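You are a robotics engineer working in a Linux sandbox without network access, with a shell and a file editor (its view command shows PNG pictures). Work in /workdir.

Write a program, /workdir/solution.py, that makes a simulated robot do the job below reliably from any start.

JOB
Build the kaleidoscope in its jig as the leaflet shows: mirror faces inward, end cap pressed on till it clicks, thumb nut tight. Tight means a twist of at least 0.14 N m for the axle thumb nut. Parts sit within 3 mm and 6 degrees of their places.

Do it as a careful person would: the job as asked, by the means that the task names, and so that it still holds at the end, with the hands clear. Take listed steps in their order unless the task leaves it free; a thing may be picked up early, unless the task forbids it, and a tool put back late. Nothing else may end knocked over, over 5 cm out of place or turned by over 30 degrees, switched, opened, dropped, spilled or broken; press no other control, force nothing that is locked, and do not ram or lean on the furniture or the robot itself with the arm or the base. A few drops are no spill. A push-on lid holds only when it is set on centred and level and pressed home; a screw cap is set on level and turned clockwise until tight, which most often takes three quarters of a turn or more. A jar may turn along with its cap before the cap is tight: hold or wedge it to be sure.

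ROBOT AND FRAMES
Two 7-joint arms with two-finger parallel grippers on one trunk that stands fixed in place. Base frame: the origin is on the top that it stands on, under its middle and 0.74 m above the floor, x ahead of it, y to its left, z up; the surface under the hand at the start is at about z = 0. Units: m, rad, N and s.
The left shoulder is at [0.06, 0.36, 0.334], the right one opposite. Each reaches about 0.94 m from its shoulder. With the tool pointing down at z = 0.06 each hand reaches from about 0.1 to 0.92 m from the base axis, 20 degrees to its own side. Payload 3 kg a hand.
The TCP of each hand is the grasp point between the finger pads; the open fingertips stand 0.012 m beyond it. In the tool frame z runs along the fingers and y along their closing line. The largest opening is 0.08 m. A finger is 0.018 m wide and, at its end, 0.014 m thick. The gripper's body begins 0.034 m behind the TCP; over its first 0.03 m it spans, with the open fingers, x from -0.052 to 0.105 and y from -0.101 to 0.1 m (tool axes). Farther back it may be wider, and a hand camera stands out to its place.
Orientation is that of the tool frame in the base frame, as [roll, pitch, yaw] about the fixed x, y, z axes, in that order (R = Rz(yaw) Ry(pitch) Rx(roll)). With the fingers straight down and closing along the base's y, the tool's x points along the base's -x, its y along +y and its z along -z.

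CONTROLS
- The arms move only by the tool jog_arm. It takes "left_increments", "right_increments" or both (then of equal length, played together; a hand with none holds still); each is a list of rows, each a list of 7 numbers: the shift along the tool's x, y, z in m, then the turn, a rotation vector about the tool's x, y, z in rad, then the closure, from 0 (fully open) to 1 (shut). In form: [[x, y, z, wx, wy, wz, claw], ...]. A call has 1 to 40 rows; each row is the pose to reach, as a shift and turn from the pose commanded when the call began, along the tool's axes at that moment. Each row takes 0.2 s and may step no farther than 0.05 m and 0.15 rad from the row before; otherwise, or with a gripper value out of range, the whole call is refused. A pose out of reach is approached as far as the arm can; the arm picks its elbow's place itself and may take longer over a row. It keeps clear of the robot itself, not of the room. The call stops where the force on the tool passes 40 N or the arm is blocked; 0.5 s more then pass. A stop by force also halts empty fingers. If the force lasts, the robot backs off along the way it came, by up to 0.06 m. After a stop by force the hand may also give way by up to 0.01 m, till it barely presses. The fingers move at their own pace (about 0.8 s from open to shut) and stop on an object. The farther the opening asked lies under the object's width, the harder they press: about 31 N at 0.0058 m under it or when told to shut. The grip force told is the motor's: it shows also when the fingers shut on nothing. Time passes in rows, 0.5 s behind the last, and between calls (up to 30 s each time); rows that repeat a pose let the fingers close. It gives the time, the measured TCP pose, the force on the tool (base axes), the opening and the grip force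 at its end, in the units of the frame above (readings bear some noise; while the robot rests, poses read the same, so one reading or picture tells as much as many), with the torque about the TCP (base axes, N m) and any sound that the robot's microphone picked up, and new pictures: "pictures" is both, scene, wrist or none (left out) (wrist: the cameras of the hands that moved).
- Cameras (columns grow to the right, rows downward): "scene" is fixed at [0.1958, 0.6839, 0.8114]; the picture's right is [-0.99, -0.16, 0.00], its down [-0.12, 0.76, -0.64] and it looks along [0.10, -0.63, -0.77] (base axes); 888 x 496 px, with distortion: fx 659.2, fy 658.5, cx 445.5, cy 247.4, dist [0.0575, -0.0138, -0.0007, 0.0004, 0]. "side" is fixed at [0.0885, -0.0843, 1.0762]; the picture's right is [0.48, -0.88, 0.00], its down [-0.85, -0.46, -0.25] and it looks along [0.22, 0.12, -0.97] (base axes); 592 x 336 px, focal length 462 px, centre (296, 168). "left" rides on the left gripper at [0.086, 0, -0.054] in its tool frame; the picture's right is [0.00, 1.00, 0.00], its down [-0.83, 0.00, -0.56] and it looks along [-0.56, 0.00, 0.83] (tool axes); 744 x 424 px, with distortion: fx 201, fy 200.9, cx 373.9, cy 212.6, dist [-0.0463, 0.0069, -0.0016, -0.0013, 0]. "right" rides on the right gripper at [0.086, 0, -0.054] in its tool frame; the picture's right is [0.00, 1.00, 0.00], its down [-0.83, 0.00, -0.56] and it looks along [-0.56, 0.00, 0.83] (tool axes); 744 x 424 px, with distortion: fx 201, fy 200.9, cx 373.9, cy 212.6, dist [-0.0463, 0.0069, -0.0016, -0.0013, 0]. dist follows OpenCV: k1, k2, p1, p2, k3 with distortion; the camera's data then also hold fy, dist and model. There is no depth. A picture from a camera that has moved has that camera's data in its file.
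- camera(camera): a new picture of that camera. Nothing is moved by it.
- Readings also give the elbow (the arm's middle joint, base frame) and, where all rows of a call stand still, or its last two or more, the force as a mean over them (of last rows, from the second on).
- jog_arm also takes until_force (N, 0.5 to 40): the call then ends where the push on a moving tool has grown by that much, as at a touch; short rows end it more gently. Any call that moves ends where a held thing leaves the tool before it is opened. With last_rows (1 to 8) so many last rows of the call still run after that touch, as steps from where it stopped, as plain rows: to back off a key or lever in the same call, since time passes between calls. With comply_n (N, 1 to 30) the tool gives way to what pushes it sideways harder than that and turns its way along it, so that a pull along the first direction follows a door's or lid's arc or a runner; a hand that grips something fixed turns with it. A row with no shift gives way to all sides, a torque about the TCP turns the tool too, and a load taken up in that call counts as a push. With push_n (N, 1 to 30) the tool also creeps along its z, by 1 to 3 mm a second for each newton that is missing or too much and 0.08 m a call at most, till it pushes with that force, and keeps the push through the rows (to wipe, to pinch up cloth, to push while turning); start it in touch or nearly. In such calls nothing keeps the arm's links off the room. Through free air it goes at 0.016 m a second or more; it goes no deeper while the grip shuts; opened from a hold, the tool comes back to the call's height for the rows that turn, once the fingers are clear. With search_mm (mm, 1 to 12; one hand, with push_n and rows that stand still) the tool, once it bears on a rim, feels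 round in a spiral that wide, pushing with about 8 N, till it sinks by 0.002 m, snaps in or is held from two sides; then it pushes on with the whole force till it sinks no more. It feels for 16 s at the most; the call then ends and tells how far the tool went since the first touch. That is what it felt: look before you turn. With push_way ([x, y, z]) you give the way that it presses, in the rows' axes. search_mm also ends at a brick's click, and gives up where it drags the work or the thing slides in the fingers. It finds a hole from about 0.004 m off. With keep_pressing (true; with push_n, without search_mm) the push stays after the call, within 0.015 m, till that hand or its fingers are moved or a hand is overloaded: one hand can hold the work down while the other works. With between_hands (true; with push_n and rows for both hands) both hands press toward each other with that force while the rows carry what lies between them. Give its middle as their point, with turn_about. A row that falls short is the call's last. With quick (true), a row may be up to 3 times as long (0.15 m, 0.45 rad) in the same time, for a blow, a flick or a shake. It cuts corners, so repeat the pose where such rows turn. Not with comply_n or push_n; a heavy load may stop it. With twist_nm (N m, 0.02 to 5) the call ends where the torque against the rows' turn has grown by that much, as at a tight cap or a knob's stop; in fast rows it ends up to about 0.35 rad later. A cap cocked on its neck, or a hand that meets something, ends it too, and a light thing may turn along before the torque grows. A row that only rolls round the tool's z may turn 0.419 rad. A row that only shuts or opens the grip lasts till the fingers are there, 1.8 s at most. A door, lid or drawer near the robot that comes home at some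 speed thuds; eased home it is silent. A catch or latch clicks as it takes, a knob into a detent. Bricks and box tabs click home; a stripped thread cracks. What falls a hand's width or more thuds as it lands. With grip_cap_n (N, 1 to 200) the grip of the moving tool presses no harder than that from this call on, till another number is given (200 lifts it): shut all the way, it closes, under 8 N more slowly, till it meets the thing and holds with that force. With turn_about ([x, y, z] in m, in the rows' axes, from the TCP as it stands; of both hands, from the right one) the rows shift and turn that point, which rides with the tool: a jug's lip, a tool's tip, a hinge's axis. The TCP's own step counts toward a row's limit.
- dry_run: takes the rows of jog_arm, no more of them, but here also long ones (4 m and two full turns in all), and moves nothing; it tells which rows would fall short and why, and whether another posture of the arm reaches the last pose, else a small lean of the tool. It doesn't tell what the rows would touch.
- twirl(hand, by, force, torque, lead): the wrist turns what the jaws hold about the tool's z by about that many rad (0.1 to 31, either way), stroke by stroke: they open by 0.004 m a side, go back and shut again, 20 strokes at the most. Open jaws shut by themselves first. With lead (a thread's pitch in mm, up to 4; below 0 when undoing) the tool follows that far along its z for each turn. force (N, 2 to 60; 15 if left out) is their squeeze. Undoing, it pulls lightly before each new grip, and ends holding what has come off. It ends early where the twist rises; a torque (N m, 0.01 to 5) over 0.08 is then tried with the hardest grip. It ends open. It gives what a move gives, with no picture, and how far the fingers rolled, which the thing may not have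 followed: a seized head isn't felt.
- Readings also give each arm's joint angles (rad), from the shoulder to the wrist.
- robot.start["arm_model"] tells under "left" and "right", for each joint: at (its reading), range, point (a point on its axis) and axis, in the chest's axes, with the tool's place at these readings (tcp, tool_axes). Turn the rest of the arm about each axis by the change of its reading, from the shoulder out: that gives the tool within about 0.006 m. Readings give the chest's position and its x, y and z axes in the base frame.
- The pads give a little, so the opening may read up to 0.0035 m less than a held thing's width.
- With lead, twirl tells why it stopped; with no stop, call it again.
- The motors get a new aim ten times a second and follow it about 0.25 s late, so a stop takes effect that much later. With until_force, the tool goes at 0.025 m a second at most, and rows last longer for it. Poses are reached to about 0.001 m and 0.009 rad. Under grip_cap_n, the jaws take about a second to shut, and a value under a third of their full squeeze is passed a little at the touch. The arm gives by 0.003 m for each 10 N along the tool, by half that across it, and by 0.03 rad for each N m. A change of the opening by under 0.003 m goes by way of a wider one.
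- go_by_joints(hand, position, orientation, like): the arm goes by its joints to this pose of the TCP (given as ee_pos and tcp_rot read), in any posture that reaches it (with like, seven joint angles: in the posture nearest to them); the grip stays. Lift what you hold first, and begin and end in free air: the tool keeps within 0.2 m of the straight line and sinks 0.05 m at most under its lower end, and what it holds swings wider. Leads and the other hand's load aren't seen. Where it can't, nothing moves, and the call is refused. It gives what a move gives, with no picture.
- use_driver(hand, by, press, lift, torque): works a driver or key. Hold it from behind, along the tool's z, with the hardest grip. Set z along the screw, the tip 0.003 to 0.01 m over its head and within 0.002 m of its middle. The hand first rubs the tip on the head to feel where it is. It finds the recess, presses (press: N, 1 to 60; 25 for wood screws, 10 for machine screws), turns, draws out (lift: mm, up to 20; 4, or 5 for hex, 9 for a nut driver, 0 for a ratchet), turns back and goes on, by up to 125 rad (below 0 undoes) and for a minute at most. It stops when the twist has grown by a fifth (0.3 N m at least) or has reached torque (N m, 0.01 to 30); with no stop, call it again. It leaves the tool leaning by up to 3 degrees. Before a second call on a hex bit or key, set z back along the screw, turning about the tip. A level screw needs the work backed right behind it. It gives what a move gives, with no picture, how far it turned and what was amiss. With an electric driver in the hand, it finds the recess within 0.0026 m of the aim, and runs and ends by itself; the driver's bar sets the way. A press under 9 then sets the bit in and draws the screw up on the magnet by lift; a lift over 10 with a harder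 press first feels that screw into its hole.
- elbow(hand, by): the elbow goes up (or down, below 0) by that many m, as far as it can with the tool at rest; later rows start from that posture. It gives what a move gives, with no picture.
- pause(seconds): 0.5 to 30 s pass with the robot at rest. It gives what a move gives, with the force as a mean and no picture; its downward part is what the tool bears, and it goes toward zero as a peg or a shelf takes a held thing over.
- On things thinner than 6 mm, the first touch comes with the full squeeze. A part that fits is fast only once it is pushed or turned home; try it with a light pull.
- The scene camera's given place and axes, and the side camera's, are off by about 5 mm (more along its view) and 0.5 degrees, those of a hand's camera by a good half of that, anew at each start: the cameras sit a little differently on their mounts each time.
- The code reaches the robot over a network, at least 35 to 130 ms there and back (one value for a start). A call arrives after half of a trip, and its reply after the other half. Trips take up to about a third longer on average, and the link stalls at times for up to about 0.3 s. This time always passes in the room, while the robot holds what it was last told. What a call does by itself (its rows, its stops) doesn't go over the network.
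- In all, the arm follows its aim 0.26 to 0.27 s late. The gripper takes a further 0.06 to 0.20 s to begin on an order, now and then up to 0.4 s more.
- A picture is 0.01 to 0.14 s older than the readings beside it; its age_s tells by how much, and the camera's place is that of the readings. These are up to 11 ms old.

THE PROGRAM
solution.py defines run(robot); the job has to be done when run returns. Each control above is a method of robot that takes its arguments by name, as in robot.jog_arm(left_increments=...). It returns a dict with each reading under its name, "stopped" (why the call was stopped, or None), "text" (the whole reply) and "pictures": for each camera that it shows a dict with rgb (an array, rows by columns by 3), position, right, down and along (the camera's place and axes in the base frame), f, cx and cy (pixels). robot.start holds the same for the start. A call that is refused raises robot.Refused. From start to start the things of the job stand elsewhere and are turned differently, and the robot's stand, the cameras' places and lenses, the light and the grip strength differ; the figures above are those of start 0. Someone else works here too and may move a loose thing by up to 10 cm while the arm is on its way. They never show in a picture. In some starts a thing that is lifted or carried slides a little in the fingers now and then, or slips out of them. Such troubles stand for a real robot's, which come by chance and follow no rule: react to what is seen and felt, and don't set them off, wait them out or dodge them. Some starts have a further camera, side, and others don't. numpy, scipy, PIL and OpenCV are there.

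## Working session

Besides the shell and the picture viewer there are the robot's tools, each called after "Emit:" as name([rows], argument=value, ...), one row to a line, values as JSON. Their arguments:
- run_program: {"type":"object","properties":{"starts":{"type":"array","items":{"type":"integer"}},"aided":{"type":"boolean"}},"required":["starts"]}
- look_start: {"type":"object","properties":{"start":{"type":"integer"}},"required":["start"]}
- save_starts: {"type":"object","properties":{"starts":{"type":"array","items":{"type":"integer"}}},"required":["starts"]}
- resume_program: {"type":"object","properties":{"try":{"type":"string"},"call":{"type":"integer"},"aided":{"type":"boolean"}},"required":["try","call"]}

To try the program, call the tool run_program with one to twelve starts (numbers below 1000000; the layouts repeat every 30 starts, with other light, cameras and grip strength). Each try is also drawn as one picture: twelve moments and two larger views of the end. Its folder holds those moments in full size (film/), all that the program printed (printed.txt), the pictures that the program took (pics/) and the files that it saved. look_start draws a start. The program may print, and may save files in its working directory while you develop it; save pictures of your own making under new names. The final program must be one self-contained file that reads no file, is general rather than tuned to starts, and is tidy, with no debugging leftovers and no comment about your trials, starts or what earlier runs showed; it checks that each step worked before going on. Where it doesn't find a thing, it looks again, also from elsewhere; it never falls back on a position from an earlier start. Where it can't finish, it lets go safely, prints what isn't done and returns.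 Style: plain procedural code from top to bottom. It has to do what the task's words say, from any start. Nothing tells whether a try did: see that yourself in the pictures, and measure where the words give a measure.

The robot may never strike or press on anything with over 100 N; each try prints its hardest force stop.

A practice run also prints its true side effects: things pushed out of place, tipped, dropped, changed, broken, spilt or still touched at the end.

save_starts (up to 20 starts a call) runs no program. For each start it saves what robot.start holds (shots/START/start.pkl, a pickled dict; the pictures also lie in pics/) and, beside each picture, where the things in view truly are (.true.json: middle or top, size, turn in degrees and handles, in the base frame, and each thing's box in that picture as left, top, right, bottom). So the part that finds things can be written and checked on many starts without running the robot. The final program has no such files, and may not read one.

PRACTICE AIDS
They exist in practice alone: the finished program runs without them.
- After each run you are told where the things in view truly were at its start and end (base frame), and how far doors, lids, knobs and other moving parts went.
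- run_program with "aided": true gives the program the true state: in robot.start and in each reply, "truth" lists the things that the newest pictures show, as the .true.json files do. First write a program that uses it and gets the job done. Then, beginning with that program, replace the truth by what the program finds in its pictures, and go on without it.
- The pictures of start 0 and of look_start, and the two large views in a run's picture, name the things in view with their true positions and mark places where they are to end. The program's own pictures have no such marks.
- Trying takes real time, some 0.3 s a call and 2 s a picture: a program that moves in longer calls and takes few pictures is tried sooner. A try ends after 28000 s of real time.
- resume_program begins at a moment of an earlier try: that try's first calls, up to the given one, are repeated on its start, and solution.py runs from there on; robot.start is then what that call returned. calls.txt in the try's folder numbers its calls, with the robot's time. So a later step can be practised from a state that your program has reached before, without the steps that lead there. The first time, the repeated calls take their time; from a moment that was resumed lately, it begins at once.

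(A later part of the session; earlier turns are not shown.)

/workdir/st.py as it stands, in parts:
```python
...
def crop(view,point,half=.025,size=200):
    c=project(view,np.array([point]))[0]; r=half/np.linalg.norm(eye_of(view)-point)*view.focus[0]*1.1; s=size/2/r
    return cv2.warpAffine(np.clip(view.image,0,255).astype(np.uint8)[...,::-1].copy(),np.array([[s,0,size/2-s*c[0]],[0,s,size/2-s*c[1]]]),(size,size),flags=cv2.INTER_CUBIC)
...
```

View /workdir/runs/062_start225/film.png

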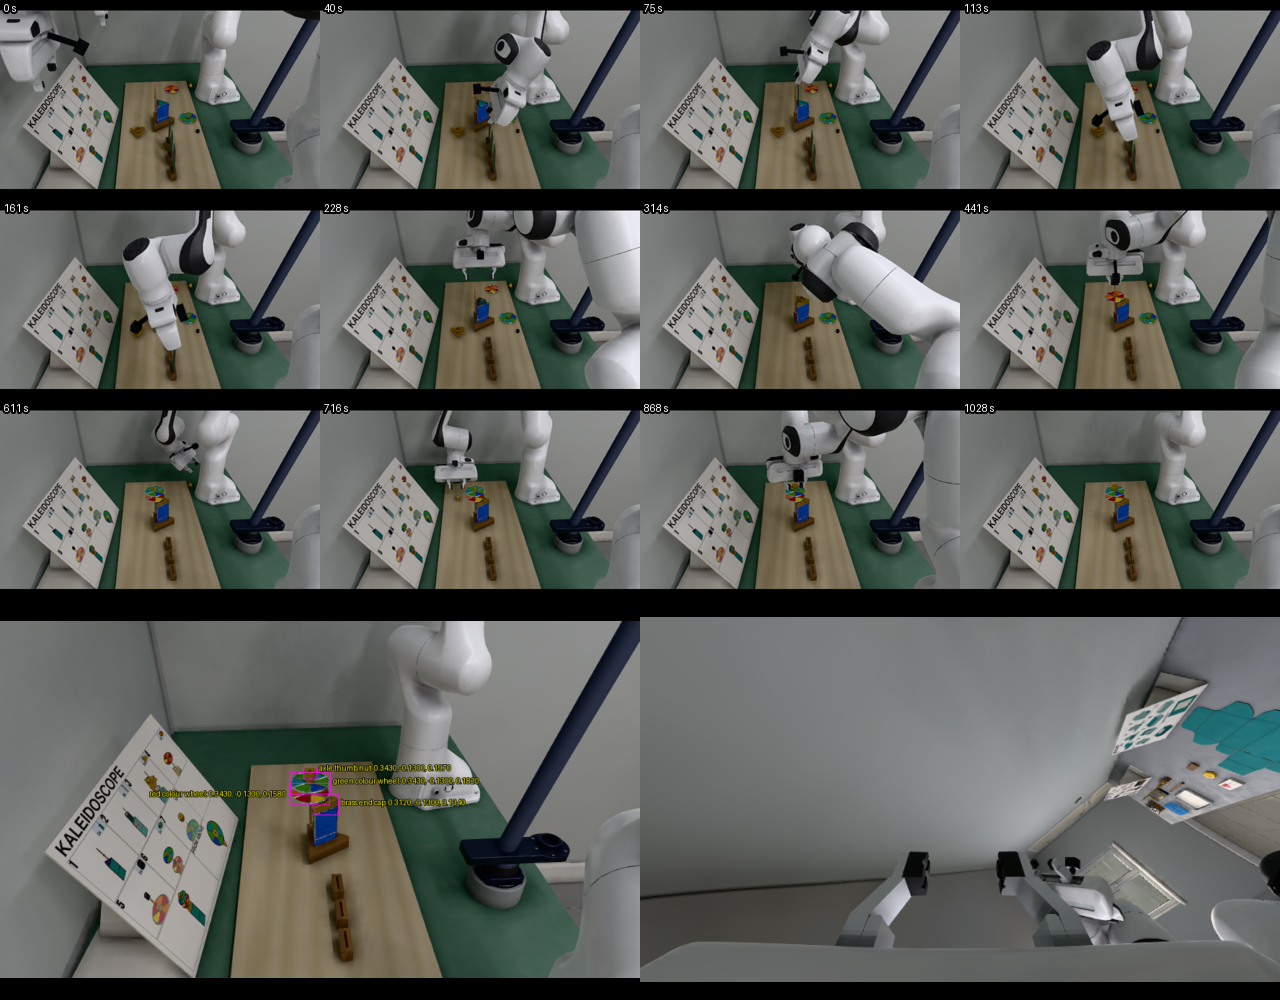

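```bash
cd /workdir; ls runs/062_start225; head -3 runs/062_start225/calls.txt | cut -c1-250; for s in $(seq 223 234); do echo $s thud $(grep -ci thud runs/062_start$s/calls.txt) click $(grep -ci click runs/062_start$s/calls.txt); done; python - <<'E'
from PIL import Image, ImageDraw
import glob
out=Image.new('RGB',(6*260,2*420))
for i,s in enumerate(range(223,235)):
    f=sorted(glob.glob(f'runs/062_start{s}/film/[0-9]*s.png'))[-1]
    im=Image.open(f).convert('RGB'); w,h=im.size
    c=im.crop((int(w*.33),int(h*.3),int(w*.33)+int(h*.7*260/420),h)).resize((260,420))
    ImageDraw.Draw(c).text((4,4),str(s),fill=(255,255,0))
    out.paste(c,((i%6)*260,(i//6)*420))
out.save('ends_062.png')
E
grep -nE "#" solution.py | head -40; grep -niE "trial|start [0-9]|run 0|debug|earlier run" solution.py
```

```text
calls.txt
film
film.png
pics
printed.txt
solution.py
1 1.9 s go_by_joints
2 4.3 s go_by_joints
3 6.2 s go_by_joints
223 thud 0 click 0
224 thud 0 click 0
225 thud 0 click 0
226 thud 0 click 0
227 thud 0 click 0
228 thud 0 click 0
229 thud 0 click 0
230 thud 0 click 0
231 thud 0 click 0
232 thud 0 click 0
233 thud 0 click 0
234 thud 0 click 0
15:# What the program has learnt so far in this run.
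19:# ---------------------------------------------------------------- poses (4 x 4 matrices)
70:# ---------------------------------------------------------------- shapes (given in mm)
108:# Pictures are balanced so that the board has this colour.
114:# A mirror's frame is at one end, with x out of its dark back.
131:# The other loose parts, the easiest to find first: tint, radius, the width and the height at which the fingertips take them,
132:# and the tilts in degrees at which they may come to rest. PROPPED is the tilt of one that lies on an edge or on something else.
173:# ---------------------------------------------------------------- the arm and what it must keep clear of
175:# Balls (x, y, z, radius) round the two arm bases, with the margin that the robot keeps from them, and round the post between them.
179:# The side wall, the back wall and the leaflet as planes (normal, offset) in the board's frame.
183:# How much of the usual distance from its end stops each joint needs; the elbow's angle does not drift.
438:# ---------------------------------------------------------------- moving
579:# ---------------------------------------------------------------- seeing: models are fitted to the edges in pictures
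673:    # A flat marking is not made out at a grazing angle.
679:    # Nor is an edge in front of its own colour.
707:    # The camera sharpens its pictures, which draws a faint reversed edge on each side of a strong one.
770:        # Blur makes a whole outline look a little larger or smaller, which is one more unknown.
777:# ---------------------------------------------------------------- finding things
983:# ---------------------------------------------------------------- looking round
985:# Places for the right camera in the board's frame, each with the hand's yaws to choose from and its lean. The left one mirrors them.
1159:# ---------------------------------------------------------------- picking up and putting down
1162:# The heights of the parts' feet in their seats; the nut's is where its thread begins to bite.
1165:# The middle of the right hand's yaws that the wrist reaches comfortably over the barrel.
1167:# A grip of this cost or more only serves to set a part down somewhere better.
1169:# The cap's low knob gives less hold than its body does.
1215:            # Its body is taken between a corner and the side across from it, and so off its middle.
1219:    # A toppled part is taken wherever it is widest, and an upturned cap by its body.
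1286:        # In a tight spot the hand comes down wide open and off centre, and one finger sweeps the part out as they close.
1303:    # Shut fingers that lean far would hide the thing from the camera.
1307:    # A leaning fingertip bears on an edge, which should lie along the way that the thing rolls.
1388:    # One that rolls goes half as far as the fingertip, which takes a short stroke from just behind its top and leaves it still going.
1530:# ---------------------------------------------------------------- the steps of the job
1551:            # It has met the work too soon, so it hangs lower in the fingers than it seemed to.
1616:    # Where the hand itself has come down on the work, the mirror slides the rest of the way.
1631:        # It has slipped from the fingers in its groove, which takes it home all the same.
1664:            # It has met the axle's tip too soon, so it hangs lower in the fingers than it seemed to.
1733:    # Fingers that slide round a seated nut make the wheels creep, so the last turns are short and firm.
```

View /workdir/ends_062.png

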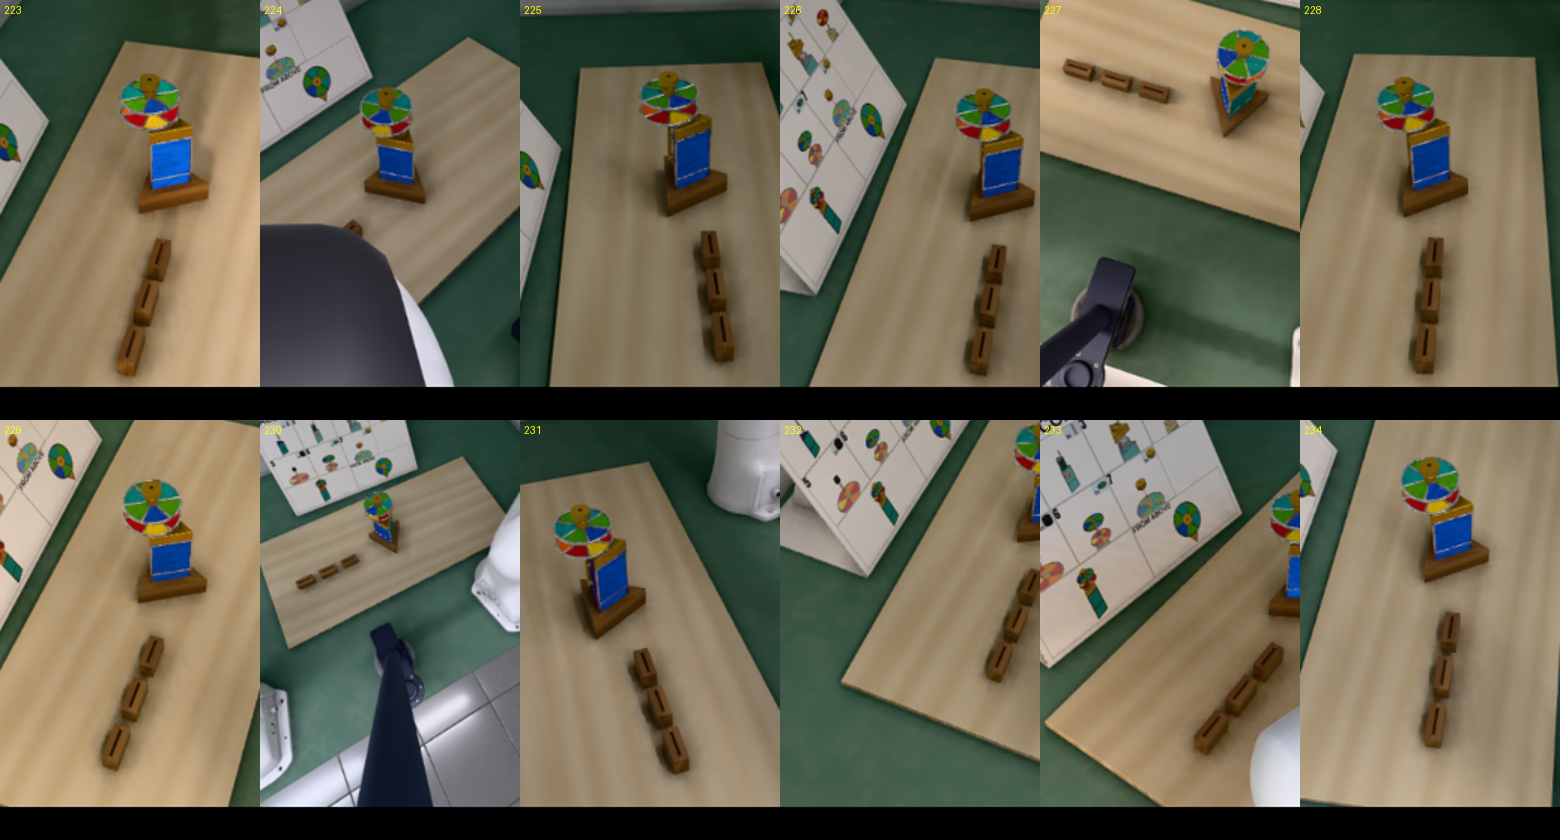

